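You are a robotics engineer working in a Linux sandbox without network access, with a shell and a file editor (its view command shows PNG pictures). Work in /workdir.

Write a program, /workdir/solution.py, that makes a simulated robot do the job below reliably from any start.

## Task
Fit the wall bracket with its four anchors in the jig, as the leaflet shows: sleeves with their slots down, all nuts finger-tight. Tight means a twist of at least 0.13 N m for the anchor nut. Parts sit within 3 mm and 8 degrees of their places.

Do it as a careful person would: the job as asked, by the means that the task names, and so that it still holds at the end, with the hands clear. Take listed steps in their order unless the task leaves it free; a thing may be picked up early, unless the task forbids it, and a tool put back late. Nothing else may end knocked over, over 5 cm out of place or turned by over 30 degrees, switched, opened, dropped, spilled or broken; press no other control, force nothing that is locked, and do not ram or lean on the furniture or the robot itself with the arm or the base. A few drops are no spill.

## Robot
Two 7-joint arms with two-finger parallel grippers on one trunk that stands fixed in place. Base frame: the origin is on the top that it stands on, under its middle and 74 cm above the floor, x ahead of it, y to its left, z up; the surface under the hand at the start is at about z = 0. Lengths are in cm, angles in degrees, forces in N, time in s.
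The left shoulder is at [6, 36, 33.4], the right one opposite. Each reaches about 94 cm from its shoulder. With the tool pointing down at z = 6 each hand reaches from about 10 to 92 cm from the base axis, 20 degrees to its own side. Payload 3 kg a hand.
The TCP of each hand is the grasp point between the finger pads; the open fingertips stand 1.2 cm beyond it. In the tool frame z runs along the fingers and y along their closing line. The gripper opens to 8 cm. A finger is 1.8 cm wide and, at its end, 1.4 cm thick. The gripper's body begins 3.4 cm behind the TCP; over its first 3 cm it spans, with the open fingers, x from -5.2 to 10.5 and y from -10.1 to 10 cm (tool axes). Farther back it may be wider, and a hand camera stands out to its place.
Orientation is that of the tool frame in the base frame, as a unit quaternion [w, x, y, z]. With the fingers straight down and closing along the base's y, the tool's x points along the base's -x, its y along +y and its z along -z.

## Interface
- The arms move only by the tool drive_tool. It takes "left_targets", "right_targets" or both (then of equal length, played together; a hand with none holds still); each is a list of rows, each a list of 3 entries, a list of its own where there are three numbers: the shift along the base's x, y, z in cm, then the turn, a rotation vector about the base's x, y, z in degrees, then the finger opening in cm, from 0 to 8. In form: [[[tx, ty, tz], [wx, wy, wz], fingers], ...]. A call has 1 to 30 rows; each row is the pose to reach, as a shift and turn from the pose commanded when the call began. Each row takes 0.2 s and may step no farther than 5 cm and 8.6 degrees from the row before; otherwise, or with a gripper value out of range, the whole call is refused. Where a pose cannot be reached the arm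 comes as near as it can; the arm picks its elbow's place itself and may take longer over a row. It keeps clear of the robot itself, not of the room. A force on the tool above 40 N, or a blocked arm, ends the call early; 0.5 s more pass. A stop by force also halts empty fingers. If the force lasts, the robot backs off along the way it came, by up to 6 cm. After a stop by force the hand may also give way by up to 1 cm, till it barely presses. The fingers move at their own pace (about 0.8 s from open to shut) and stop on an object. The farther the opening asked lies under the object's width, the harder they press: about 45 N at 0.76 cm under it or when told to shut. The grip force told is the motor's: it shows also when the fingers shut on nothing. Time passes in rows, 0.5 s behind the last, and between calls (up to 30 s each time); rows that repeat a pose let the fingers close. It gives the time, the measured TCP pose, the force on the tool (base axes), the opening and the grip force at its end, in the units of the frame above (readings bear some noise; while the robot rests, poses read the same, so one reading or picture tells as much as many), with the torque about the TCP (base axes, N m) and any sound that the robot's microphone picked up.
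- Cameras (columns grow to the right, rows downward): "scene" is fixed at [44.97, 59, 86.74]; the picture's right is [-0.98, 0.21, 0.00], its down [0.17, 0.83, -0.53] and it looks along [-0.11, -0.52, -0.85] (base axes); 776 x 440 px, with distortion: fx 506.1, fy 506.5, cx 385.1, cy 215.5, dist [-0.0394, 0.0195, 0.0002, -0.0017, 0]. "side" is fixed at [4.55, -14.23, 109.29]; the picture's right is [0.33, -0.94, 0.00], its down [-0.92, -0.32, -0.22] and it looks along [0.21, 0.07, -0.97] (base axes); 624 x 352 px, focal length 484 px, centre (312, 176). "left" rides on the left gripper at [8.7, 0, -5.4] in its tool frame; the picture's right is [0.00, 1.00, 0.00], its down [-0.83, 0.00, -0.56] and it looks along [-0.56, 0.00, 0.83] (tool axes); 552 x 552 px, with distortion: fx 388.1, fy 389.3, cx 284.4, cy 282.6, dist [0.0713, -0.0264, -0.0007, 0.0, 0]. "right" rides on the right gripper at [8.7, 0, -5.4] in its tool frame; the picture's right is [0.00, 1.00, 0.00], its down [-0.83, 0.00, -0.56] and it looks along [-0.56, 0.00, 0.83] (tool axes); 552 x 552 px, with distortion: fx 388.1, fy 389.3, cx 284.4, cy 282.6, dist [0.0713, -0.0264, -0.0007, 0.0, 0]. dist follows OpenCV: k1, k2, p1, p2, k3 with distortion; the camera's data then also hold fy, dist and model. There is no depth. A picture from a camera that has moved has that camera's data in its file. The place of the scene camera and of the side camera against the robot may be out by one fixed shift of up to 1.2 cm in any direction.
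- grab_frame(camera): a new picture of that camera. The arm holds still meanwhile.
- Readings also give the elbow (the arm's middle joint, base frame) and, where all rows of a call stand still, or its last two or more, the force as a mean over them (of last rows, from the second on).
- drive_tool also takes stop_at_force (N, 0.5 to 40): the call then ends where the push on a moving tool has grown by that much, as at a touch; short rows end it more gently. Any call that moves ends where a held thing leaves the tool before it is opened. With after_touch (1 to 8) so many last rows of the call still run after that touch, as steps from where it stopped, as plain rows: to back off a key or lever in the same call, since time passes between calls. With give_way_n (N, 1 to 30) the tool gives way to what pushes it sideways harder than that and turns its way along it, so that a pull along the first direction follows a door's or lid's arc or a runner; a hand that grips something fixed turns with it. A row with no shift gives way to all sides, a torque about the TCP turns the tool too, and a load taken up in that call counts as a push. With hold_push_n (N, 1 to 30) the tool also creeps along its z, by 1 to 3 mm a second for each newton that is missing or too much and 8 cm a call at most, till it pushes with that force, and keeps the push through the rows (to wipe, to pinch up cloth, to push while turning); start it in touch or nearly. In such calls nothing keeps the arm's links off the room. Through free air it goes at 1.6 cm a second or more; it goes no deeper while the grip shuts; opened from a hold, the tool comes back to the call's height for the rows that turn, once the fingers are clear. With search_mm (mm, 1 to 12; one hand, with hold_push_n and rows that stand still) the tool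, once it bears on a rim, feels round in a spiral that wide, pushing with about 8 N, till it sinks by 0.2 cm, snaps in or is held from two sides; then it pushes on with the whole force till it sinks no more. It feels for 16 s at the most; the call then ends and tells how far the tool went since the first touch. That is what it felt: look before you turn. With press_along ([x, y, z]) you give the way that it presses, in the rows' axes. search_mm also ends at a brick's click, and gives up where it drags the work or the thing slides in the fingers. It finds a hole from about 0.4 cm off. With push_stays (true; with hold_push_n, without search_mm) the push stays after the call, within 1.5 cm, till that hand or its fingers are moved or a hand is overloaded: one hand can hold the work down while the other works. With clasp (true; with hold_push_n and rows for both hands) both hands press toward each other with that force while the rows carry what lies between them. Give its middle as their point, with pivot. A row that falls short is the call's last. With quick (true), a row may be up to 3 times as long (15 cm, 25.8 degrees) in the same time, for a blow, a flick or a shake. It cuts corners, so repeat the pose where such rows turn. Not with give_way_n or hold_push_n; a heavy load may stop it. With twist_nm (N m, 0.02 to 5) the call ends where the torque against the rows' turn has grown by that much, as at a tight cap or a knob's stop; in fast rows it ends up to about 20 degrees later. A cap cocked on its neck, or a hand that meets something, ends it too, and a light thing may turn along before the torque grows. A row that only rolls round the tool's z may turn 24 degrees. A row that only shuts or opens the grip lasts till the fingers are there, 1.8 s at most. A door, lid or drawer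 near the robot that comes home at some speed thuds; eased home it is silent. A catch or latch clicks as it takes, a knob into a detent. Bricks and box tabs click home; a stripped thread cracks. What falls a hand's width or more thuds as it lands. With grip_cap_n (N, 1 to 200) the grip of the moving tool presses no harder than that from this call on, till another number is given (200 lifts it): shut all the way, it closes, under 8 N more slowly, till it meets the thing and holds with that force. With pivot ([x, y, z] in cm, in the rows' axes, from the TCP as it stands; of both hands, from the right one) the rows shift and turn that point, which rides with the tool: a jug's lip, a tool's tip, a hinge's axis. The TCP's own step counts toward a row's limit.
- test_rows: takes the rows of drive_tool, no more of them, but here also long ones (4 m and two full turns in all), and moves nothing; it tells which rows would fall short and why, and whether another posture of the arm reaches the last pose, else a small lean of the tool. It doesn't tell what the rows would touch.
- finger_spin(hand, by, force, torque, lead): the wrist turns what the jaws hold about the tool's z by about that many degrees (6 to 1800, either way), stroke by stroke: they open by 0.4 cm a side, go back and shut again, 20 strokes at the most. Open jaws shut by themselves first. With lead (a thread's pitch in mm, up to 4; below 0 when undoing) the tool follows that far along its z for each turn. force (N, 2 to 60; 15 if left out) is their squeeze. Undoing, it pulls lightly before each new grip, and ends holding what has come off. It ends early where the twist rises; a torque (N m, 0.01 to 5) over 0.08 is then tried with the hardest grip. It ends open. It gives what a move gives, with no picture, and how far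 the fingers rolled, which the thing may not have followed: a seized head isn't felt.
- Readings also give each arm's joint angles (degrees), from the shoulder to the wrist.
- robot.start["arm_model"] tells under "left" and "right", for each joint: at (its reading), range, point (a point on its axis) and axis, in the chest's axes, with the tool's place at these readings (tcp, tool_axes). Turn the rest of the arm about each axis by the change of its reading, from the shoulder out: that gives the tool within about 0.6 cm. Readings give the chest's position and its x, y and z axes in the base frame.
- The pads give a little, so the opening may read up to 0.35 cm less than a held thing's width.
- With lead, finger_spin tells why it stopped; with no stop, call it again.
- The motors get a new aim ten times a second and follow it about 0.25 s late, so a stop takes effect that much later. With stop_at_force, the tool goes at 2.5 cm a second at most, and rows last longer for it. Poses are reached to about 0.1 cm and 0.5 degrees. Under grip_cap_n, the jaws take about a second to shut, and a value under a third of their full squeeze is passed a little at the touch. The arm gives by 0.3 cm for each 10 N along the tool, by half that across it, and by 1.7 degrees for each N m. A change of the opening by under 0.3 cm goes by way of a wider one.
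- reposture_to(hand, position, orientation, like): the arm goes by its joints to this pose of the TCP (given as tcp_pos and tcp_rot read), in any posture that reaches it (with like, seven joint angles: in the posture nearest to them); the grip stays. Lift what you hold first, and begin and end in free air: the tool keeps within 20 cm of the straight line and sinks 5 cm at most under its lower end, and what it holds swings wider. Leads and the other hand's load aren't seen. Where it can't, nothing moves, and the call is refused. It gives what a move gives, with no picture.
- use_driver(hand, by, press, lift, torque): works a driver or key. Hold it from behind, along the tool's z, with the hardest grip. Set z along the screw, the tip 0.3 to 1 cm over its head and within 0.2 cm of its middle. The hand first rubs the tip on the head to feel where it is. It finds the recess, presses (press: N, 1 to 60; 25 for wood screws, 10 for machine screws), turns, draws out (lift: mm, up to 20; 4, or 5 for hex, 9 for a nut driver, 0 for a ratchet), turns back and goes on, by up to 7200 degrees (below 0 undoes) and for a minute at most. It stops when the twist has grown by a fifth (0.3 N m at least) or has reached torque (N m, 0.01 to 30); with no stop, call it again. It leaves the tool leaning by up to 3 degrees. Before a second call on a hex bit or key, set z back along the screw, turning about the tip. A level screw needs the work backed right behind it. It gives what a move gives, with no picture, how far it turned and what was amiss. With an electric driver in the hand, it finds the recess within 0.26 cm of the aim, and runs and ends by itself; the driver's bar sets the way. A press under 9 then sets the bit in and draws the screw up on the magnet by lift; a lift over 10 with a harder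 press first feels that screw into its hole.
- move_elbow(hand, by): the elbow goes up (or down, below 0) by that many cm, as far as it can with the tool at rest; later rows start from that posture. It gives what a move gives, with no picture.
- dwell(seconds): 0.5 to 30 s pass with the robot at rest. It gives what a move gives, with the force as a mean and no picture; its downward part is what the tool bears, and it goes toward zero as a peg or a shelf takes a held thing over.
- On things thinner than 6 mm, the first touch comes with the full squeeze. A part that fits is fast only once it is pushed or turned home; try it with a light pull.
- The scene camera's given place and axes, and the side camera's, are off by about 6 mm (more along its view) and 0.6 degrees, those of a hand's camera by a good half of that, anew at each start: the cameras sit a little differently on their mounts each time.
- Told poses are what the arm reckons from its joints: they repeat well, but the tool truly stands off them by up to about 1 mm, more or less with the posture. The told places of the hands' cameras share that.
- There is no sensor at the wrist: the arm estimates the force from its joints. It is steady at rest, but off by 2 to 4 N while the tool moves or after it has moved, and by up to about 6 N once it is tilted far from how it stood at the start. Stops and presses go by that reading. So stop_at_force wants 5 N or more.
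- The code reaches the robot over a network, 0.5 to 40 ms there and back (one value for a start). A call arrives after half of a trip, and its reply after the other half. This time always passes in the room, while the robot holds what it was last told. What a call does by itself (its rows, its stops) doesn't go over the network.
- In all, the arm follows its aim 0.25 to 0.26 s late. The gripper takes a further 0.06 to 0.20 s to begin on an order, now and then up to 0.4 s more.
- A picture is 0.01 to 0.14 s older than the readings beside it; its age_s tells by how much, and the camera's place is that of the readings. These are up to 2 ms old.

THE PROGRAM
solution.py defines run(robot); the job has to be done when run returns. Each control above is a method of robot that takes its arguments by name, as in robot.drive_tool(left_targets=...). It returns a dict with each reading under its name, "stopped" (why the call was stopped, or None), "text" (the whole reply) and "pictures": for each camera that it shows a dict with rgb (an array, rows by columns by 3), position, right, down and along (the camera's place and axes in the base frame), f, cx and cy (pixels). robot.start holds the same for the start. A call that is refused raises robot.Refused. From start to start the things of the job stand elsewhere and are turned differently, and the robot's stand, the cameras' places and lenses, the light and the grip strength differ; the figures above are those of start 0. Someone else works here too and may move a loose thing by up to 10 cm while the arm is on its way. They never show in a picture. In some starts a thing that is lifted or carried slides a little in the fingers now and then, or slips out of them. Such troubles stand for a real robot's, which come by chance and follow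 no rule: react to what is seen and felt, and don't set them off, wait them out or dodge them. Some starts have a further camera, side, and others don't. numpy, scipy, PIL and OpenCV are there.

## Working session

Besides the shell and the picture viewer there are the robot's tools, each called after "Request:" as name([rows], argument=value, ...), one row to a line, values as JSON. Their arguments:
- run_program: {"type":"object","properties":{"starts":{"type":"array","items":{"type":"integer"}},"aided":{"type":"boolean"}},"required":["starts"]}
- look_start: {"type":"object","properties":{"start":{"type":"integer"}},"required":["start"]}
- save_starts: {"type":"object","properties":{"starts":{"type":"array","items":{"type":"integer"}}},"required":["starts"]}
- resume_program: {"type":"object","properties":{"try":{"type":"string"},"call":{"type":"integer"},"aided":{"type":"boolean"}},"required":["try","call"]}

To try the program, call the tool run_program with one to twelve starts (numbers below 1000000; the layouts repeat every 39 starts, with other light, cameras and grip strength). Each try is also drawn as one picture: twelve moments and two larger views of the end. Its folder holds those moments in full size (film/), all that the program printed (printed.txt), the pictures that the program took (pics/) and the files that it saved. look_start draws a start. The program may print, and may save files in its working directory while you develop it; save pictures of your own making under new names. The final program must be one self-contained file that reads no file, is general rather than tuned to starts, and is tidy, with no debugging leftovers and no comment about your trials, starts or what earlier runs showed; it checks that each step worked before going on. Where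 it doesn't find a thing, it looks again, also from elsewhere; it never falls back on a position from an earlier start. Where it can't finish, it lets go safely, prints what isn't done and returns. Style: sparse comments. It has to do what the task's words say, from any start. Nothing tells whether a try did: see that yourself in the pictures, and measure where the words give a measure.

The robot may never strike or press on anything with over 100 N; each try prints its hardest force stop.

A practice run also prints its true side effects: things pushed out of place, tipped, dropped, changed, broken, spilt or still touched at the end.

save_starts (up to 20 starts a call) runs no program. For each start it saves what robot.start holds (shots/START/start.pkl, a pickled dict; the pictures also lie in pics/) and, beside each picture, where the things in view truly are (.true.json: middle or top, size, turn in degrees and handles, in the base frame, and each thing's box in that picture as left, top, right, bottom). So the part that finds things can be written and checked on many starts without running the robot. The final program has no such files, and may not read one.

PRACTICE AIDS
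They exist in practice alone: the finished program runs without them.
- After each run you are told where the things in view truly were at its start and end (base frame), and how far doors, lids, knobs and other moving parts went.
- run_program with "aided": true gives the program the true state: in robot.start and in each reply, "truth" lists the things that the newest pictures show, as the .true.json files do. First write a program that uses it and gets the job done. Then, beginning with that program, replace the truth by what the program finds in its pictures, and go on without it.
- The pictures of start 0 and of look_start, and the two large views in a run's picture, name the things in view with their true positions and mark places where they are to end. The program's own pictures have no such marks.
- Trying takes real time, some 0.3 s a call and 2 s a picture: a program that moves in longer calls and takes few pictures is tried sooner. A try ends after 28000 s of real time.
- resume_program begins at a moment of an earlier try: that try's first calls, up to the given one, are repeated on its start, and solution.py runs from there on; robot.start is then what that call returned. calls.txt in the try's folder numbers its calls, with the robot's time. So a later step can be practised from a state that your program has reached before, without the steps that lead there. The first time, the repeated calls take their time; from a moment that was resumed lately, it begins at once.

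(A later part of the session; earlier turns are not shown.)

```bash
cd /workdir/dev; wc -l p*.py tail.py run_*.py mock.py; cat p1.py; cat p4.py
```

```text
    99 p1.py
   423 p2.py
   285 p3.py
   296 p4.py
   294 p5.py
   513 p6.py
    49 tail.py
    10 run_a.py
    10 run_r.py
    56 mock.py
  2035 total
"""Fits the wall bracket with its four anchors in the jig. Lengths in cm, angles in degrees."""
import itertools
from collections import namedtuple

import cv2
import numpy as np
from scipy.ndimage import map_coordinates, maximum_filter
from scipy.spatial import cKDTree
from scipy.spatial.transform import Rotation

HANDS = ('left', 'right')
EX, EY, UP = np.eye(3)


class Trouble(Exception):
    """A step did not work out."""


class Unreached(Trouble):
    """The arm fell short of a pose."""


def turn(axis, angle):
    return cv2.Rodrigues(np.radians(np.multiply(axis, angle, dtype=float)))[0]


def rz(angle):
    return turn(UP, angle)


def rotvec(R):
    return Rotation.from_matrix(R).as_rotvec(degrees=True)


def tool(yaw, pitch=0.0):
    """Fingers down; a positive pitch leans them toward the camera's side."""
    return rz(yaw) @ turn(EY, pitch) @ np.diag([-1.0, 1.0, -1.0])


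def wrap(angle, period=360.0):
    return (angle + period / 2) % period - period / 2


def heading(v):
    return np.degrees(np.arctan2(v[..., 1], v[..., 0]))


def norm(v):
    return np.linalg.norm(v, axis=-1)


def unit(v):
    return v / np.maximum(norm(v), 1e-9)[..., None]


def at_height(p, z):
    return np.array([p[0], p[1], z], float)


class Kinematics:
    """One arm's forward and inverse kinematics, for many postures at once."""

    def __init__(self, model, origin, axes):
        self.at = np.array(model['at'], float)
        self.low, self.high = np.array(model['range'], float).T
        self.points = np.array(model['point']) @ axes + origin
        self.axes = unit(np.array(model['axis']) @ axes)
        self.tcp = np.array(model['tcp']) @ axes + origin
        self.rot = Rotation.from_matrix((np.array(model['tool_axes']) @ axes).T).as_matrix()
        self.skew = np.array([np.cross(np.eye(3), a) for a in self.axes])
        self.base = self.points[0]

    def forward(self, q):
        """Tool position and rotation, and each joint's point and axis."""
        d = np.radians(np.atleast_2d(q) - self.at)
        R, t = np.tile(np.eye(3), (len(d), 1, 1)), np.zeros((len(d), 3))
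        points, axes = [], []
        for j, K in enumerate(self.skew):
            points.append(R @ self.points[j] + t)
            axes.append(R @ self.axes[j])
            R = R @ (np.eye(3) + np.sin(d[:, j, None, None]) * K + (1 - np.cos(d[:, j, None, None])) * (K @ K))
            t = points[-1] - R @ self.points[j]
        return R @ self.tcp + t, R @ self.rot, np.stack(points, 1), np.stack(axes, 1)

    def solve(self, p, R, seed, rounds=14, margin=3.0):
        """Postures near the seeds that reach the poses, and whether they do."""
        q = np.array(np.broadcast_to(seed, (len(p), 7)), float)
        low, high = self.low + margin, self.high - margin
        free = np.ones(q.shape)
        for k in range(rounds + 1):
            pos, rot, points, axes = self.forward(q)
            miss = np.c_[(p - pos) / 25, np.radians(rotvec(R @ rot.transpose(0, 2, 1)))]
            if k == rounds or norm(miss).max() < 2e-4:
                return q, norm(miss) < 4e-3
            J = np.concatenate([np.cross(axes, pos[:, None] - points) / 25, axes], 2) * free[..., None]
            step = np.degrees(J @ np.linalg.solve(J.transpose(0, 2, 1) @ J + 1e-3 * np.eye(6), miss[..., None]))[..., 0]
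            q += step * np.minimum(1, 35 / np.abs(step).max(1, keepdims=True).clip(1e-9))
            free = np.where((q < low) | (q > high), 0.05, 1.0)
            q = q.clip(low, high)


def box_points(half, heights, middle=(0, 0), spacing=0.5):
    x, y = (c + np.linspace(-h, h, int(2 * h / spacing) + 2) for c, h in zip(middle, half))
    return np.array(list(itertools.product(x, y, heights)))


def pipe_points(radius, heights, middle=(0, 0), n=12):
    return np.vstack([radius * around(n) + at_height(middle, z) for z in heights])


def placed(points, place):
    return points @ rz(place[3]).T + at_height(place, 0)


SOLIDS = {
    'bolt': np.vstack([pipe_points(1.08, (0, 0.8)), pipe_points(0.6, np.linspace(1.4, 9.4, 13), n=8)]),
    'sleeve': pipe_points(0.8, np.linspace(0, 6, 10)),
    'bracket': np.vstack([box_points(PLATE_HALF, [0, PLATE_TOP])]
                         + [box_points((np.sqrt(2.3 ** 2 - max(z - 2.3, 0) ** 2) + 0.01, 0.22), [z], (0, y))
                            for y in (-1.43, 1.43) for z in (1.2, 2.3, 3.0, 3.6, 4.1, 4.45, 4.59)]),
    'washer': pipe_points(1.3, (0, 0.25), n=16),
    'nut': pipe_points(1.05, (0, 0.5, 1))}
JIG_POINTS = np.vstack([box_points(JIG_HALF, [DECK])] + [box_points((1.2, 1.2), [0.4], (0, y)) for y in (-10.1, 10.1)]
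                       + [pipe_points(0.45, [0.7], (0, y)) for y in (-10.1, 10.1)]
                       + [pipe_points(r, [SOCKET_TOP], c, 20) for c in CORNERS for r in (1.3, SOCKET_RADIUS)])
MAST_POINTS = np.vstack([pipe_points(5.5, (1, 3, 5, 7), n=24), box_points((9.8, 2.7), (8, 11.3), (-1.5, 0), 1.0)]
                        + [pipe_points(2.3, [z], (2.9 - 0.23 * z, 0), 8) for z in range(12, 80, 2)])


def solid(part):
    return SOLIDS[part.kind] @ part.rot.T + part.pos


def board_points(name, place):
    half, top = BOARDS[name]
    extra = {'rack': [box_points(half, [top / 2], spacing=1.0)], 'pegs': [pipe_points(0.5, [2.8], p) for p in STATIONS],
             'washers': [box_points((0.55, 10), [RAIL], (2.5, 0))]}
    return placed(np.vstack([box_points(half, [top])] + extra[name]), place)


def leaflet_points(place):
    points = box_points(LEAFLET_HALF, [0], spacing=1.2)
    points[:, 2] = np.minimum((points[:, 0] + LEAFLET_HALF[0]) * np.tan(np.radians(LEAFLET_SLOPE)), 25.5)
    sides = points[np.abs(points[:, 1]) > LEAFLET_HALF[1] - 0.1]
    return placed(np.vstack([points] + [sides * [1, 1, k] for k in np.arange(0, 1, 0.1)]), place)


def hand_boxes(gap):
    """The hand's half on its +y side: low corner, high corner and the margin to keep. The fingers come first."""
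    g = gap / 2
    return [((-0.9, g, -0.6), (0.9, g + 1.4, 1.2), 0.12), ((-1.0, g + 0.1, -2.0), (1.0, g + 2.05, -0.6), 0.15),
            ((-1.05, g + 0.3, -3.4), (1.05, g + 2.7, -2.0), 0.2), ((-3.2, 0, -10.5), (3.2, 10.1, -3.4), 0.4),
            ((-5.2, 0, -8.3), (-3.0, 1.8, -4.5), 0.35), ((3.0, 0, -9.0), (7.0, 1.0, -4.6), 0.4),
            ((6.9, 0, -7.2), (10.5, 1.5, -3.6), 0.4), ((-4.8, 0, -21.0), (4.8, 4.8, -10.5), 0.8),
            ((-4.0, 0, -16.0), (4.0, 8.8, -11.0), 0.8)]


def hand_corners(gap, first=0):
    corners = np.array([c for low, high, _ in hand_boxes(gap)[first:] for c in itertools.product(*zip(low, high))])
    return np.vstack([corners, corners * [1, -1, 1]])


def lowest(R, gap, held=None):
    """How far the hand and its load reach below the TCP."""
    points = hand_corners(gap) if held is None else np.vstack([hand_corners(gap), solid(held)])
    return -(R[..., 2, :] @ points.T).min(-1)


def hand_room(cloud, p, R, gap, most=2.0):
    """The room between the hand and the cloud or the table at each pose, beyond the margins."""
    room = np.minimum((p[:, 2:] + R[:, 2] @ hand_corners(gap, 3).T).min(1) - 0.35, most)
    floor = (p[:, 2] - lowest(R, gap)).min() - most
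    cloud = cloud[(cloud[:, 2] > floor) & ((cloud > p.min(0) - 24) & (cloud < p.max(0) + 24)).all(1)].astype(np.float32)
    for k in np.nonzero(room > 0)[0]:
        local = (cloud - p[k].astype(np.float32)) @ R[k].astype(np.float32)
        local[:, 1] = np.abs(local[:, 1])
        local = local[(local[:, 2] < 1.2 + most) & (np.abs(local[:, :2]) < 10.5 + most).all(1)]
        for low, high, margin in hand_boxes(gap) if len(local) else ():
            outside = np.maximum(np.maximum(np.float32(low) - local, local - np.float32(high)), 0)
            room[k] = min(room[k], np.sqrt(np.einsum('ij,ij->i', outside, outside).min()) - margin)
            if room[k] < 0:
                break
    return room


# Points in the hand, and how far the robot keeps each from the axis of an arm's base.
GUARDS = np.array([[0, y, -2.44, 12.83] for y in (-6.1, -3, 0, 3, 6.1)] + [[0, y, -4.3, 14.17] for y in (-2, 2)]
                  + [[0, 0, z, 17.25] for z in (-12, -16)] + [[9.3, 0, -5.4, 9.76]])
TRUNK = np.array([0.6, 0, 5.1])


def steps(start, end, slow):
    """Points on a way down, close together around the heights where a touch is likely."""
    heights = [start[2]]
    while heights[-1] > end[2]:
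        room = min(abs(heights[-1] - z + 0.1) for z in slow)
        heights.append(max(heights[-1] - np.clip(room - 0.45, 0.14, 0.45), end[2]))
    return [end + (start - end) * (z - end[2]) / (start[2] - end[2]) for z in heights[1:]] or [end]


class Arm:
    """One arm: what it can reach, and how it is moved."""

    def __init__(self, robot, hand, readings):
        self.robot, self.hand, self.readings = robot, hand, readings
        self.side = 1 if hand == 'left' else -1
        self.kin = Kinematics(readings['arm_model'][hand], np.array(readings['chest position']), np.array(readings['chest axes']))
        self.base = self.kin.base + [0.44, 0, 0]
        self.opening = min(8.0, self.read('finger_gap'))
        self.mount, self.other, self.jig, self.held, self.width = Mount(), None, None, None, 0.0
        self.parked = False

    def read(self, name):
        return self.readings[f'{self.hand}_{name}']

    def pose(self):
        return np.array(self.read('tcp_pos'), float), Rotation.from_quat(np.roll(self.read('tcp_rot'), -1)).as_matrix()

    def joints(self):
        return np.array(self.read('joint angles'), float)

    def seeds(self, p, R):
        bearing, q = heading(p - self.kin.base), np.tile([0.0, 0, 0, 130, 0, 55, 0], (len(p), 1))
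        middle = (self.kin.low[6] + self.kin.high[6]) / 2
        q[:, 0] = bearing * self.kin.axes[0, 2]
        q[:, 6] = middle + wrap(self.roll_sense() * (heading(R[:, :, 1]) - 90 - bearing) - middle)
        return q

    def is_at(self, p, R):
        here, turned = self.pose()
        return norm(here - p) < 0.8 and norm(rotvec(R @ turned.T)) < 4

    def nominal(self):
        """The posture for the tool's pose that has the elbow up."""
        p, R = (value[None] for value in self.pose())
        seed = self.seeds(p, R)
        seed[0, 6] = self.joints()[6] + wrap(seed[0, 6] - self.joints()[6])
        q, solved = self.kin.solve(p, R, seed, 24)
        return q[0] if solved[0] and abs(q[0, 2]) < 70 else self.joints()

    def roll_sense(self):
        """How the last joint's reading follows the yaw of a hand that points down."""
        return -np.sign(self.kin.axes[6] @ self.kin.rot[:, 2])

    def roll_left(self, q, way):
        """How far the last joint can still turn the hand's yaw up (way 1) or down (way -1)."""
        return self.kin.high[6] - q[..., 6] if way * self.roll_sense() > 0 else q[..., 6] - self.kin.low[6]

    def links(self, q):
        """Points along the arm from the shoulder to the hand."""
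        tcp, rot, points, _ = self.kin.forward(q)
        chain = [points[:, 1], points[:, 3], points[:, 4], tcp - 21 * rot[:, :, 2], tcp - 7 * rot[:, :, 2]]
        return np.stack([a + (b - a) * k / n for a, b, n in zip(chain, chain[1:], (4, 7, 2, 3)) for k in range(1, n + 1)], 1)

    def body_room(self, p, R):
        """The room between the hand and the robot's bases and trunk."""
        points = p[:, None] + GUARDS[:, :3] @ R.transpose(0, 2, 1)
        waist = 0.176 * np.clip(points[..., 2] - 10.7, 0, 10) + np.clip(points[..., 2] - 38, 0, 99)
        rooms = [norm(points[..., :2] - arm.base[:2]) + waist for arm in (self, self.other)]
        rooms.append(norm(np.maximum(points - TRUNK, [-99, -99, 0])) + 4.4)
        return (np.min(rooms, 0) - GUARDS[:, 3]).min(1) - 0.3

    def link_room(self, q, cloud):
        """The room around the arm's links, with the other arm parked."""
        links, tall = self.links(q), cloud[cloud[:, 2] > 5]
        room = np.minimum(cKDTree(tall).query(links[:, :-3])[0].min(1), links[:, :-3, 2].min(1)) - 7.5
        return np.minimum(room, cKDTree(self.other.links(self.other.rest())[0]).query(links)[0].min(1) - 14)

    def rest(self):
        """The posture in which the arm is out of the other's way."""
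        bearing = 50 * self.side
        p, R = at_height(self.kin.base + 35 * rz(bearing) @ EX, 42)[None], tool(bearing)[None]
        return self.kin.solve(p, R, self.seeds(p, R))[0][0]

    def hub(self, q, most=45):
        """A posture high over the open table, on the side that q is turned to."""
        bearing = heading(self.kin.forward(q)[0][0] - self.kin.base)
        return np.r_[np.clip(bearing, -most, most) * self.kin.axes[0, 2], self.rest()[1:6], q[6]]

    def rate(self, p, R, gap, cloud, seed=None):
        """Postures for tool poses, and a cost that is infinite where they can't be taken."""
        q, cost = np.zeros((len(p), 7)), np.full(len(p), np.inf)
        body = self.body_room(p, R)
        k = np.nonzero((body > 0) & (norm(p - self.kin.base) < 100))[0]
        if len(k):
            q[k], solved = self.kin.solve(p[k], R[k], self.seeds(p[k], R[k]) if seed is None else seed, 24)
            rolls = np.minimum(self.roll_left(q[k], 1), self.roll_left(q[k], -1))
            k = k[solved & (np.abs(q[k, 2]) < 70) & (np.abs(q[k, 4]) < 115) & (q[k, 3] > 22) & (rolls > 12)]
        if len(k):
            room = np.minimum(hand_room(cloud, p[k], R[k], gap), self.link_room(q[k], cloud))
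            slack = np.minimum(q[k] - self.kin.low, self.kin.high - q[k]).min(1)
            strain = np.clip(1 - slack / 15, 0, 1) + np.clip(1 - body[k] / 1.5, 0, 1) + np.clip(1.3 - q[k, 3] / 60, 0, 1)
            cost[k] = np.where(room > 0, 2 * np.clip(1 - room / 1.2, 0, 1) ** 2 + strain, np.inf)
        return q, cost

    def call(self, name, **arguments):
        reply = getattr(self.robot, name)(**arguments)
        self.readings.update({key: value for key, value in reply.items() if key.startswith(HANDS)})
        note('  call', self.hand, name, reply.get('clock'), self.pose()[0], self.read('finger_gap'), self.read('ft_force'), self.joints(), remarks(reply))
        if self.held is not None and self.read('finger_gap') < self.width - 0.45:
            kind, self.held = self.held.kind, None
            raise Trouble(f'a {kind} slipped out of the fingers')
        return reply

    def drive(self, rows, **options):
        rows = [[[float(v) for v in shift], [float(v) for v in turned], float(self.opening)] for shift, turned in rows]
        return self.call('drive_tool', **{self.hand + '_targets': rows}, **options)

    def rows(self, poses, step):
        """Rows from where the tool is, each with the number of the pose that it leads to."""
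        here, turned = self.pose()
        p0, R0, out = here, turned, []
        for index, (p, R) in enumerate(poses):
            w = rotvec(R @ R0.T)
            n = max(1, int(np.ceil(max(norm(p - p0) / step, norm(w) / 8.0))))
            out += [((p0 + (p - p0) * k / n - here, rotvec(turn(w, k / n) @ R0 @ turned.T)), index + (k == n)) for k in range(1, n + 1)]
            p0, R0 = p, R
        return out

    def follow(self, poses, step=4.5, rest=0, **options):
        """Drives through the poses; tells whether it got to the end without a stop."""
        self.parked = False
        for _ in range(8):
            rows = self.rows(poses, step)
            batch = [row for row, _ in rows[:21]]
            reply = self.drive(batch + batch[-1:] * rest * (len(rows) <= 21), **options)
            if reply['stopped'] and not options:
                raise Trouble('the arm met something')
            if reply['stopped']:
                return False
            if len(rows) <= 21:
                break
            poses = poses[rows[20][1]:]
        if not self.is_at(*poses[-1]):
            raise Unreached('a pose was out of reach')
        return True

    def move(self, p, R=None, **how):
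        return self.follow([(np.array(p, float), self.pose()[1] if R is None else R)], **how)

    def settle(self, p, R, point=np.zeros(3)):
        """Brings a point of the tool closely to where it is at the pose p, R."""
        self.move(p, R, rest=1)
        for _ in range(3):
            here, turned = self.pose()
            miss = p + R @ point - here - turned @ point
            if norm(miss[:2]) < 0.035 and norm(rotvec(R @ turned.T)) < 0.6:
                break
            self.move(p, R, rest=1) if norm(rotvec(R @ turned.T)) > 0.6 else self.move(here + miss, rest=1)

    def descend(self, z, step=0.15, force=7.0):
        """Goes straight down to the height z unless it touches something first."""
        p, R = self.pose()
        return p[2] <= z or self.move(at_height(p, z), R, step=step, stop_at_force=force)

    def roll(self, angle, axis, shift, step=24.0, **options):
        """Turns the tool about an upright axis while it shifts; gives the angle turned and whether it was stopped."""
        (p, R), before = self.pose(), self.joints()[6]
        shares = np.linspace(0, 1, int(np.ceil(abs(angle) / step)) + 1)[1:]
        rows = [((rz(angle * k) - np.eye(3)) @ (p - axis) + shift * k, angle * k * UP) for k in shares]
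        stopped = self.drive(rows + rows[-1:], quick=True, **options)['stopped']
        rough = (self.joints()[6] - before) * self.roll_sense()
        return rough + wrap(heading(self.pose()[1][:, 1]) - heading(R[:, 1]) - rough), bool(stopped)

    def fingers(self, opening):
        self.opening = float(np.clip(opening, 0, 8))
        self.drive([(np.zeros(3), np.zeros(3))])
        return self.read('finger_gap')

    def let_go(self, opening):
        self.held = None
        self.fingers(opening)

    def can_follow(self, poses):
        p0, R0 = self.pose()
        rows = [[list(map(float, p - p0)), list(map(float, rotvec(R @ R0.T))), self.opening] for p, R in poses]
        text = self.robot.test_rows(**{self.hand + '_targets': rows})['text']
        note('  test', text)
        return 'fall short' not in text

    def reposture(self, q, p=None, R=None):
        """Goes by the joints; tells whether the robot found a way."""
        if p is None:
            p, R = (value[0] for value in self.kin.forward(q)[:2])
        self.parked = False
        try:
            reply = self.call('reposture_to', hand=self.hand, position=list(map(float, p)), like=list(map(float, q)),
                              orientation=list(map(float, np.roll(Rotation.from_matrix(R).as_quat(), 1))))
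        except self.robot.Refused:
            return False
        return not reply['stopped']

    def look(self):
        picture = self.call('grab_frame', camera=self.hand)['pictures'][self.hand]
        return View(picture, self.pose()[0], self.read('finger_gap'), self.mount)
```

```bash
cd /workdir/dev; cat p5.py
```

```text
KINDS = ('bolt', 'sleeve', 'bracket', 'washer', 'nut')
GRIP_AT = {'bolt': 8.3, 'sleeve': 4.9, 'bracket': 3.1, 'washer': 0.125, 'nut': 0.5}
WIDTH = {'bolt': 1.12, 'sleeve': 1.57, 'bracket': 3.22, 'washer': 2.5, 'nut': 1.86}
SYMMETRY = {'bolt': 60, 'sleeve': 20, 'bracket': 180, 'washer': 20, 'nut': 20}
RELEASE = {'bolt': DECK, 'sleeve': 4.0, 'bracket': SEAT['bracket'], 'washer': 9.9, 'nut': TIP - 0.1}
PITCHES = {0: 0.0, 10: 0.7, -10: 0.7, 20: 1.0, -20: 1.2, 30: 1.5, 40: 2.0, 48: 2.5, 56: 3.0, 65: 3.8}
RINGS = ('washer', 'nut')
PAD = np.array([0, 0, 0.3])
CRUISE, SINK, FAR_SIDE, LEAD = 2.3, 3.5, 69.0, 0.175


class Site:
    """What stands where."""

    def __init__(self):
        self.jig, self.leaflet, self.boards = None, None, {}
        self.loose, self.fitted = [], {}
        self.lean = np.zeros((4, 3))

    def corners(self, kind):
        return [0] if kind == 'bracket' else range(4)

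    def vacant(self, kind):
        return [corner for corner in self.corners(kind) if (kind, corner) not in self.fitted]

    def seat(self, kind, corner, jig=None, z=None):
        """A part in its place in the jig, on the bolts as they were last seen to stand."""
        jig = self.jig if jig is None else jig
        sockets = placed(CORNERS, jig)
        tips, yaw = sockets + self.lean * (kind != 'bolt'), jig[3] + 30 * (kind == 'bolt')
        if kind == 'bracket':
            arms, middle = sockets - sockets.mean(0), tips.mean(0)
            yaw += np.degrees(np.cross(arms, tips - middle)[:, 2].sum() / (arms ** 2).sum())
        else:
            middle = tips[corner]
        return Part(kind, at_height(middle, (SEAT[kind] if z is None else z) + jig[2]), rz(yaw))

    def assembly(self, before):
        """The parts that are in the jig by the time that a kind has its turn."""
        return [self.seat(kind, corner) for kind in KINDS[:KINDS.index(before)] for corner in self.corners(kind)]

    def cloud(self, without=None, parts=None):
        """Points on everything that the hand has to keep clear of."""
        parts = self.loose + list(self.fitted.values()) if parts is None else parts
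        points = [placed(JIG_POINTS, self.jig), MAST_POINTS] + [board_points(*board) for board in self.boards.items()]
        points += [] if self.leaflet is None else [leaflet_points(self.leaflet)]
        return np.vstack(points + [solid(part) for part in parts if part is not without])

    def height(self, R, gap, held=None):
        """The height of the TCP at which the hand and its load pass over all the work."""
        return max([TIP] + [part.top[2] for part in self.fitted.values()]) + CRUISE + lowest(R, gap, held)

    def floor(self, part):
        """The level that the fingertips have to stay above."""
        bottom = solid(part)[:, 2].min()
        if part.kind == 'washer' and bottom > RAIL - 0.3:
            return bottom - (RAIL - DECK)
        return bottom if part.tilt > 8 and not part.lying else min((0.0, DECK, RAIL, 3.2), key=lambda z: abs(z - bottom))

    def on_jig(self, part):
        return within(solid(part), self.jig, JIG_HALF).any()


class Grip:
    """One way of taking a part: the tool's pose, and the way there from above."""

    def __init__(self, arm, part, p, R, style, q, cost):
        self.arm, self.part, self.p, self.R, self.q, self.cost = arm, part, p, R, q, cost
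        self.held = part.carried(-p @ R, R.T)
        self.width, self.gap, self.pinch = style.width, style.width + style.slack, style.pinch
        self.route = None


# Yaws come with costs of their own. Shift moves the grip along the level, lift upward; a pinch has the fingertips on the floor.
Style = namedtuple('Style', 'cost pitch yaws width slack shift lift pinch', defaults=(1.4, 0.0, 0.0, False))


def grip_styles(part, floor):
    width, both = WIDTH[part.kind], [(0, 0), (180, 0)]
    across = [(90, 0), (270, 0)]
    if part.lying and part.kind == 'nut':
        styles = [Style(cost + abs(shift), pitch, both, 2.1, shift=shift)
                  for pitch, cost in ((45, 0), (30, 0.5), (0, 1.5)) for shift in (0, -0.6, 0.6)]
        styles += [Style(5 + lift, 0, across, LENGTH['nut'], lift=lift) for lift in (0, DECK)]
    elif part.lying:
        leans = ((50, 0, 0), (42, 0, 0.7), (-25, 180, 2.0), (-12, 180, 2.5), (0, 180, 3.0), (0, 0, 4.0), (25, 0, 4.0), (25, 180, 4.0))
        styles = [Style(cost + 0.6 * down + 2 * lift, pitch, [(yaw, 0)], width, shift=down * (1 if yaw == 0 else -1), lift=lift)
                  for pitch, yaw, cost in leans for down in range(5) for lift in (0, 0.4)]
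        styles += [Style(6 + lift, 0, across, LENGTH['sleeve'], lift=lift) for lift in (0, 0.4) if part.kind == 'sleeve']
    elif part.kind == 'nut':
        yaws = [(a, (0.3, 0.9, 0.6, 0, 0.6, 0.9)[a // 10 % 6]) for a in range(0, 360, 10)]
        styles = [Style(cost + 3 * abs(shift), pitch, yaws, width, shift=shift)
                  for pitch, cost in PITCHES.items() if pitch < 50 for shift in (0, -0.55, 0.55)]
    elif part.kind == 'washer':
        yaws = [(a, 0) for a in range(0, 360, 8)]
        styles = [Style(1.2 + abs(pitch) / 5, pitch, yaws, width, lift=part.pos[2] - floor, pinch=True) for pitch in (0, 8, -8)]
        styles += [Style(cost, pitch, yaws, width) for pitch, cost in PITCHES.items() if pitch < 50 and part.pos[2] > floor + 0.5]
    else:
        yaws = both if part.kind == 'bracket' else [(a, 0) for a in range(0, 360, 12)]
        styles = [Style(cost, pitch, yaws, width) for pitch, cost in PITCHES.items() if abs(pitch) != 10 or part.kind == 'bracket']
    return styles + [style._replace(cost=style.cost + 1.2, slack=0.7) for style in styles]


def grip_point(part, R, style, floor):
    """Where the TCP is to be."""
    inside = np.array([0, 0, 0.85]) if part.kind in RINGS and not part.lying else PAD
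    p = (part.middle if style.width > 5 else part.pos + part.axis * GRIP_AT[part.kind]) - R @ inside
    short = floor + style.lift + 0.15 + 0.9 * abs(R[2, 0]) + 1.2 * abs(R[2, 2]) - p[2]
    corner = np.clip(R[2, 0], -0.6, 0.6) * (short > 0 and part.kind == 'nut')
    return p + max(short, 0) * UP + unit(at_height(R[:, 0], 0)) * (style.shift + 0.7 * corner)


def at_rest(part):
    """How a part comes to rest that is let go of just over the table."""
    if abs(part.axis[2]) > 0.55:
        return Part(part.kind, at_height(part.middle, 0), rz(heading(part.rot[:, 0])))
    return part.carried(-solid(part)[:, 2].min() * UP, np.eye(3))


def samples(route, step=1.5):
    return np.vstack([route[:1]] + [np.linspace(a, b, int(norm(b - a) / step) + 2)[1:] for a, b in zip(route, route[1:])])


def load_is_clear(cloud, held, p, R):
    """Whether a held part passes over the cloud at all these poses."""
    points = (solid(held)[::3] @ R.transpose(0, 2, 1) + p[:, None]).reshape(-1, 3)
    cloud = cloud[cloud[:, 2] > points[:, 2].min() - 0.2]
    return not len(cloud) or cKDTree(cloud * [1, 1, 0.7]).query(points * [1, 1, 0.7])[0].min() > 0.6


class Planner:
    """Chooses arms, grips and ways."""

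    def __init__(self, site, arms):
        self.site, self.arms, self.failed, self.shunned = site, arms, [], []

    def rate(self, arm, p, R, gap, cloud, seed=None):
        q, cost = arm.rate(p, R, gap, cloud, seed)
        cost[(p[:, :1] + R[:, 0] @ hand_corners(gap).T).max(1) > FAR_SIDE] = np.inf
        for other, place, rotation in self.failed:
            cost += 2.5 * (other is arm) * (norm(p - place) < 2) * (norm(rotvec(R @ rotation.T)) < 14)
        return q, cost

    def grips(self, part, cloud, style):
        """The grips of one style that the hand has room for and an arm can reach."""
        start = part.yaw if part.lying or part.kind in ('bracket', 'nut') else 0
        R = np.array([tool(start + yaw, style.pitch) for yaw, _ in style.yaws])
        p = np.array([grip_point(part, rotation, style, self.site.floor(part)) for rotation in R])
        roomy = np.nonzero(hand_room(cloud, p, R, style.width, 0.1) > 0)[0]
        for arm in self.arms if len(roomy) else ():
            for k, q, cost in zip(roomy, *self.rate(arm, p[roomy], R[roomy], style.width + style.slack, cloud)):
                if np.isfinite(cost):
                    cost += style.cost + style.yaws[k][1] + 0.4 * arm.parked + np.abs(q - arm.joints()).max() / 400
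                    yield Grip(arm, part, p[k], R[k], style, q, cost)

    def way_up(self, grip, cloud):
        """Finds the grip's way between the part and the travelling height."""
        arm, part, p, R = grip.arm, grip.part, grip.p, grip.R
        lift = p + UP * (0.6 if part.lying else {'bolt': 2.6, 'sleeve': 1.9}.get(part.kind, 0.6))
        top, outward = self.site.height(R, grip.gap, grip.held), unit(at_height(p - arm.base, 0))
        crowd = np.vstack([cloud, solid(part)])
        for way in (UP, -R[:, 2], unit(UP + outward), unit(UP + 2.2 * outward)):
            bend = lift + way * min(12, (top - lift[2]) / way[2])
            route = np.array([p, lift, bend, at_height(bend, top)])
            path = samples(route)
            turns = np.tile(R, (len(path), 1, 1))
            q, cost = self.rate(arm, path, turns, grip.gap, crowd, grip.q)
            aloft = path[:, 2] > lift[2] + 0.01
            if np.isfinite(cost).all() and (way[2] > 0.999 or load_is_clear(cloud, grip.held, path[aloft], turns[aloft])):
                grip.route, grip.q = route, q[-1]
                return True
        return False

    def best_grip(self, parts, usable=lambda grip: True, scenery=None, limit=np.inf):
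        """The cheapest grip on any of the parts that has a way up and is usable."""
        styles = [(style, part) for part in parts for style in grip_styles(part, self.site.floor(part)) if style.cost < limit]
        styles.sort(key=lambda pair: pair[0].cost)
        clouds, waiting = {part: self.site.cloud(part, scenery) for part in parts}, []
        for (style, part), bound in zip(styles, [style.cost for style, _ in styles[1:]] + [limit]):
            waiting = sorted(waiting + list(self.grips(part, clouds[part], style)), key=lambda grip: grip.cost)
            while waiting and waiting[0].cost < min(bound + 0.4 * (bound > style.cost), limit):
                grip = waiting.pop(0)
                if self.way_up(grip, clouds[grip.part]) and usable(grip):
                    return grip
        return None

    def deliveries(self, arm, held, p, R, cloud, extra):
        """Those poses at which a held part can be let go of, the best first, with the posture at the travelling height."""
        gap = max(WIDTH[held.kind], abs(held.axis[1]) * LENGTH[held.kind]) + 0.8
        q, cost = self.rate(arm, p, R, gap, cloud)
        cost = cost + extra + np.abs(q - arm.joints()).max(1) / 300
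        if held.kind == 'nut' and p[0, 2] > TIP:
            cost += arm.roll_left(q, 1) / 50
        for k in np.argsort(cost)[:min(np.isfinite(cost).sum(), 8)]:
            path = samples(np.array([p[k], at_height(p[k], self.site.height(R[k], gap, held))]), 2.5)
            turns = np.tile(R[k], (len(path), 1, 1))
            postures, costs = self.rate(arm, path, turns, gap, cloud, q[k])
            if np.isfinite(costs).all() and (held.kind != 'bracket' or p[k, 2] > TIP or load_is_clear(cloud, held, path, turns)):
                yield p[k], R[k], postures[-1]

    def insertion(self, arm, held, corner, without=None):
        """How a held part is brought into its place, or None."""
        seat = self.site.seat(held.kind, corner, arm.jig, RELEASE[held.kind])
        options = list(itertools.product((0, 1.5, 3.0) if held.kind == 'sleeve' else (0,), range(0, 360, SYMMETRY[held.kind])))
        R, higher = np.array([rz(a) @ seat.rot @ held.rot.T for _, a in options]), np.array(options)[:, 0]
        p = seat.pos - R @ held.pos + np.outer(higher, UP)
        return next(self.deliveries(arm, held, p, R, self.site.cloud(without), higher / 2), None)

    def free_spots(self, arm, kind, near, without=None):
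        """Open places on the table within the arm's easy reach, the best ones first."""
        site, size = self.site, 8.5 if kind == 'bracket' else 1.5
        spots = lattice((20, 2), (50, 2), (0, 1)) + at_height(site.jig, 0)
        cloud = site.cloud(without)
        low, tall = (cKDTree(cloud[cloud[:, 2] > z, :2]).query(spots[:, :2])[0] for z in (0.05, 4.0))
        assembly = norm(np.maximum(np.abs((spots - at_height(site.jig, 0)) @ rz(site.jig[3]))[:, :2] - PLATE_HALF, 0))
        own, other = (norm(spots[:, :2] - one.base[:2]) for one in (arm, arm.other))
        cost = (norm(spots - near) / 40 + np.clip(size + 3.5 - low, 0, 9) + np.clip(8 - tall, 0, 9) / 2
                + np.clip(10 - assembly, 0, 9) / 2 + np.clip(30 - own, 0, 99) / 2 + np.clip(own - 62, 0, 99) / 4
                + np.clip(24 - other, 0, 99) / 2 + np.clip(20 - spots[:, 0], 0, 99) / 4)
        cost[(low < size + 1.2) | (assembly < 6)] = np.inf
        for place in self.shunned:
            cost[norm(spots - place) < 13 + size] = np.inf
        chosen = []
        for k in np.argsort(cost)[:min(np.isfinite(cost).sum(), 200)]:
            if all(norm(spots[k] - spot) > 5 for spot in chosen):
                chosen.append(spots[k])
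        return chosen[:6]

    def deposit(self, arm, held, near, without=None):
        """Where and how to set a held part down, as upright as the hand can turn it, so that it is easy to take again."""
        site, ring = self.site, held.kind in RINGS
        natural = wrap(np.degrees(np.arctan2(held.axis[0], -held.axis[2])), 180 if ring else 360)
        options = [(natural, 0)] + [(pitch, 2 + abs(pitch - natural) / 15) for pitch in (-25, -12, 0, 25, 45) if ring]
        if abs(held.axis[1]) > 0.7:
            options = [(0, 0)]
        elif abs(natural) > 30 and not ring:
            options += [(wrap(natural + 90, 180), 3)]
        R = np.array([tool(yaw, pitch) for pitch, _ in options for yaw in range(0, 360, 30)])
        drop = np.maximum(lowest(R, WIDTH[held.kind] + 0.8) + 0.08, -(R[:, 2] @ solid(held).T).min(1))
        later = site.assembly(held.kind) + [part for part in site.loose if part is not without and KINDS.index(part.kind) > KINDS.index(held.kind)]
        fallback = None
        for spot in self.free_spots(arm, held.kind, near, without):
            p = np.c_[spot[:2] - (R @ held.middle)[:, :2], drop]
            for found in self.deliveries(arm, held, p, R, site.cloud(without), np.repeat([cost for _, cost in options], 12)):
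                part, fallback = at_rest(held.carried(*found[:2])), fallback or found
                if self.best_grip([part], scenery=later, limit=1.4 + 1.2 * (part.kind == 'washer')):
                    return found
                if not part.lying:
                    break
        return fallback

    def line(self, arm, start, goal, cloud, sag=np.inf):
        """The tool's poses on the joints' straight way, lifted by sag at most to pass over the work; None where it isn't clear."""
        q = np.linspace(start, goal, int(np.abs(goal - start).max()) + 2)
        p, R = arm.kin.forward(q)[:2]
        lift = np.maximum(self.site.height(R, arm.opening, arm.held) - p[:, 2], 0)
        p[:, 2] += lift
        steps = np.maximum(norm(np.diff(p, axis=0)) / 3.8, norm(rotvec(R[1:] @ R[:-1].transpose(0, 2, 1))) / 7.0)
        k = np.unique(np.searchsorted(np.cumsum(steps), np.arange(1, steps.sum() - 0.3, 0.95)))
        q, p, R = q[k], p[k], R[k]
        if not len(k) or (lift.max() <= sag and min(arm.body_room(p, R).min() + 0.3, arm.link_room(q, cloud).min() + 1) > 0
                          and hand_room(cloud, p, R, arm.opening).min() > 0
                          and (arm.held is None or load_is_clear(cloud, arm.held, p, R))):
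            return list(zip(p, R))
        return None

    def flight(self, arm, goal):
        """Tool poses that lead high over the work to a posture, or None."""
        cloud, start = self.site.cloud(), arm.nominal()
        for via in ([], [arm.hub(start)], [arm.hub(goal)], [arm.hub(start), arm.hub(goal)], [arm.hub(start, 0), arm.hub(goal, 0)]):
            stops = [start, *via, goal]
            legs = [self.line(arm, a, b, cloud) for a, b in zip(stops, stops[1:])]
            if all(leg is not None for leg in legs):
                return sum(legs, [])
        return None

    def aloft(self, arm, q, cloud):
        """A posture and its pose over that of q, high enough for a move by the joints, or None."""
        p, R = arm.kin.forward(q)[:2]
        p[:, 2] = np.maximum(p[:, 2], self.site.height(R, arm.opening, arm.held) + SINK)
        for out in (0, 5, -5):
            place = p + out * unit(at_height(p[0] - arm.base, 0))
            posture, solved = arm.kin.solve(place, R, q, 24)
            if solved[0] and arm.body_room(place, R)[0] > 0 and hand_room(cloud, place, R, arm.opening)[0] > 0:
                return posture[0], place[0], R[0]
        return None

    def swing(self, arm, goal):
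        """The two ends of a clear move by the joints, or None."""
        cloud = self.site.cloud()
        ends = [self.aloft(arm, q, cloud) for q in (arm.joints(), goal)]
        return ends if all(ends) and self.line(arm, ends[0][0], ends[1][0], cloud, 0) is not None else None
```

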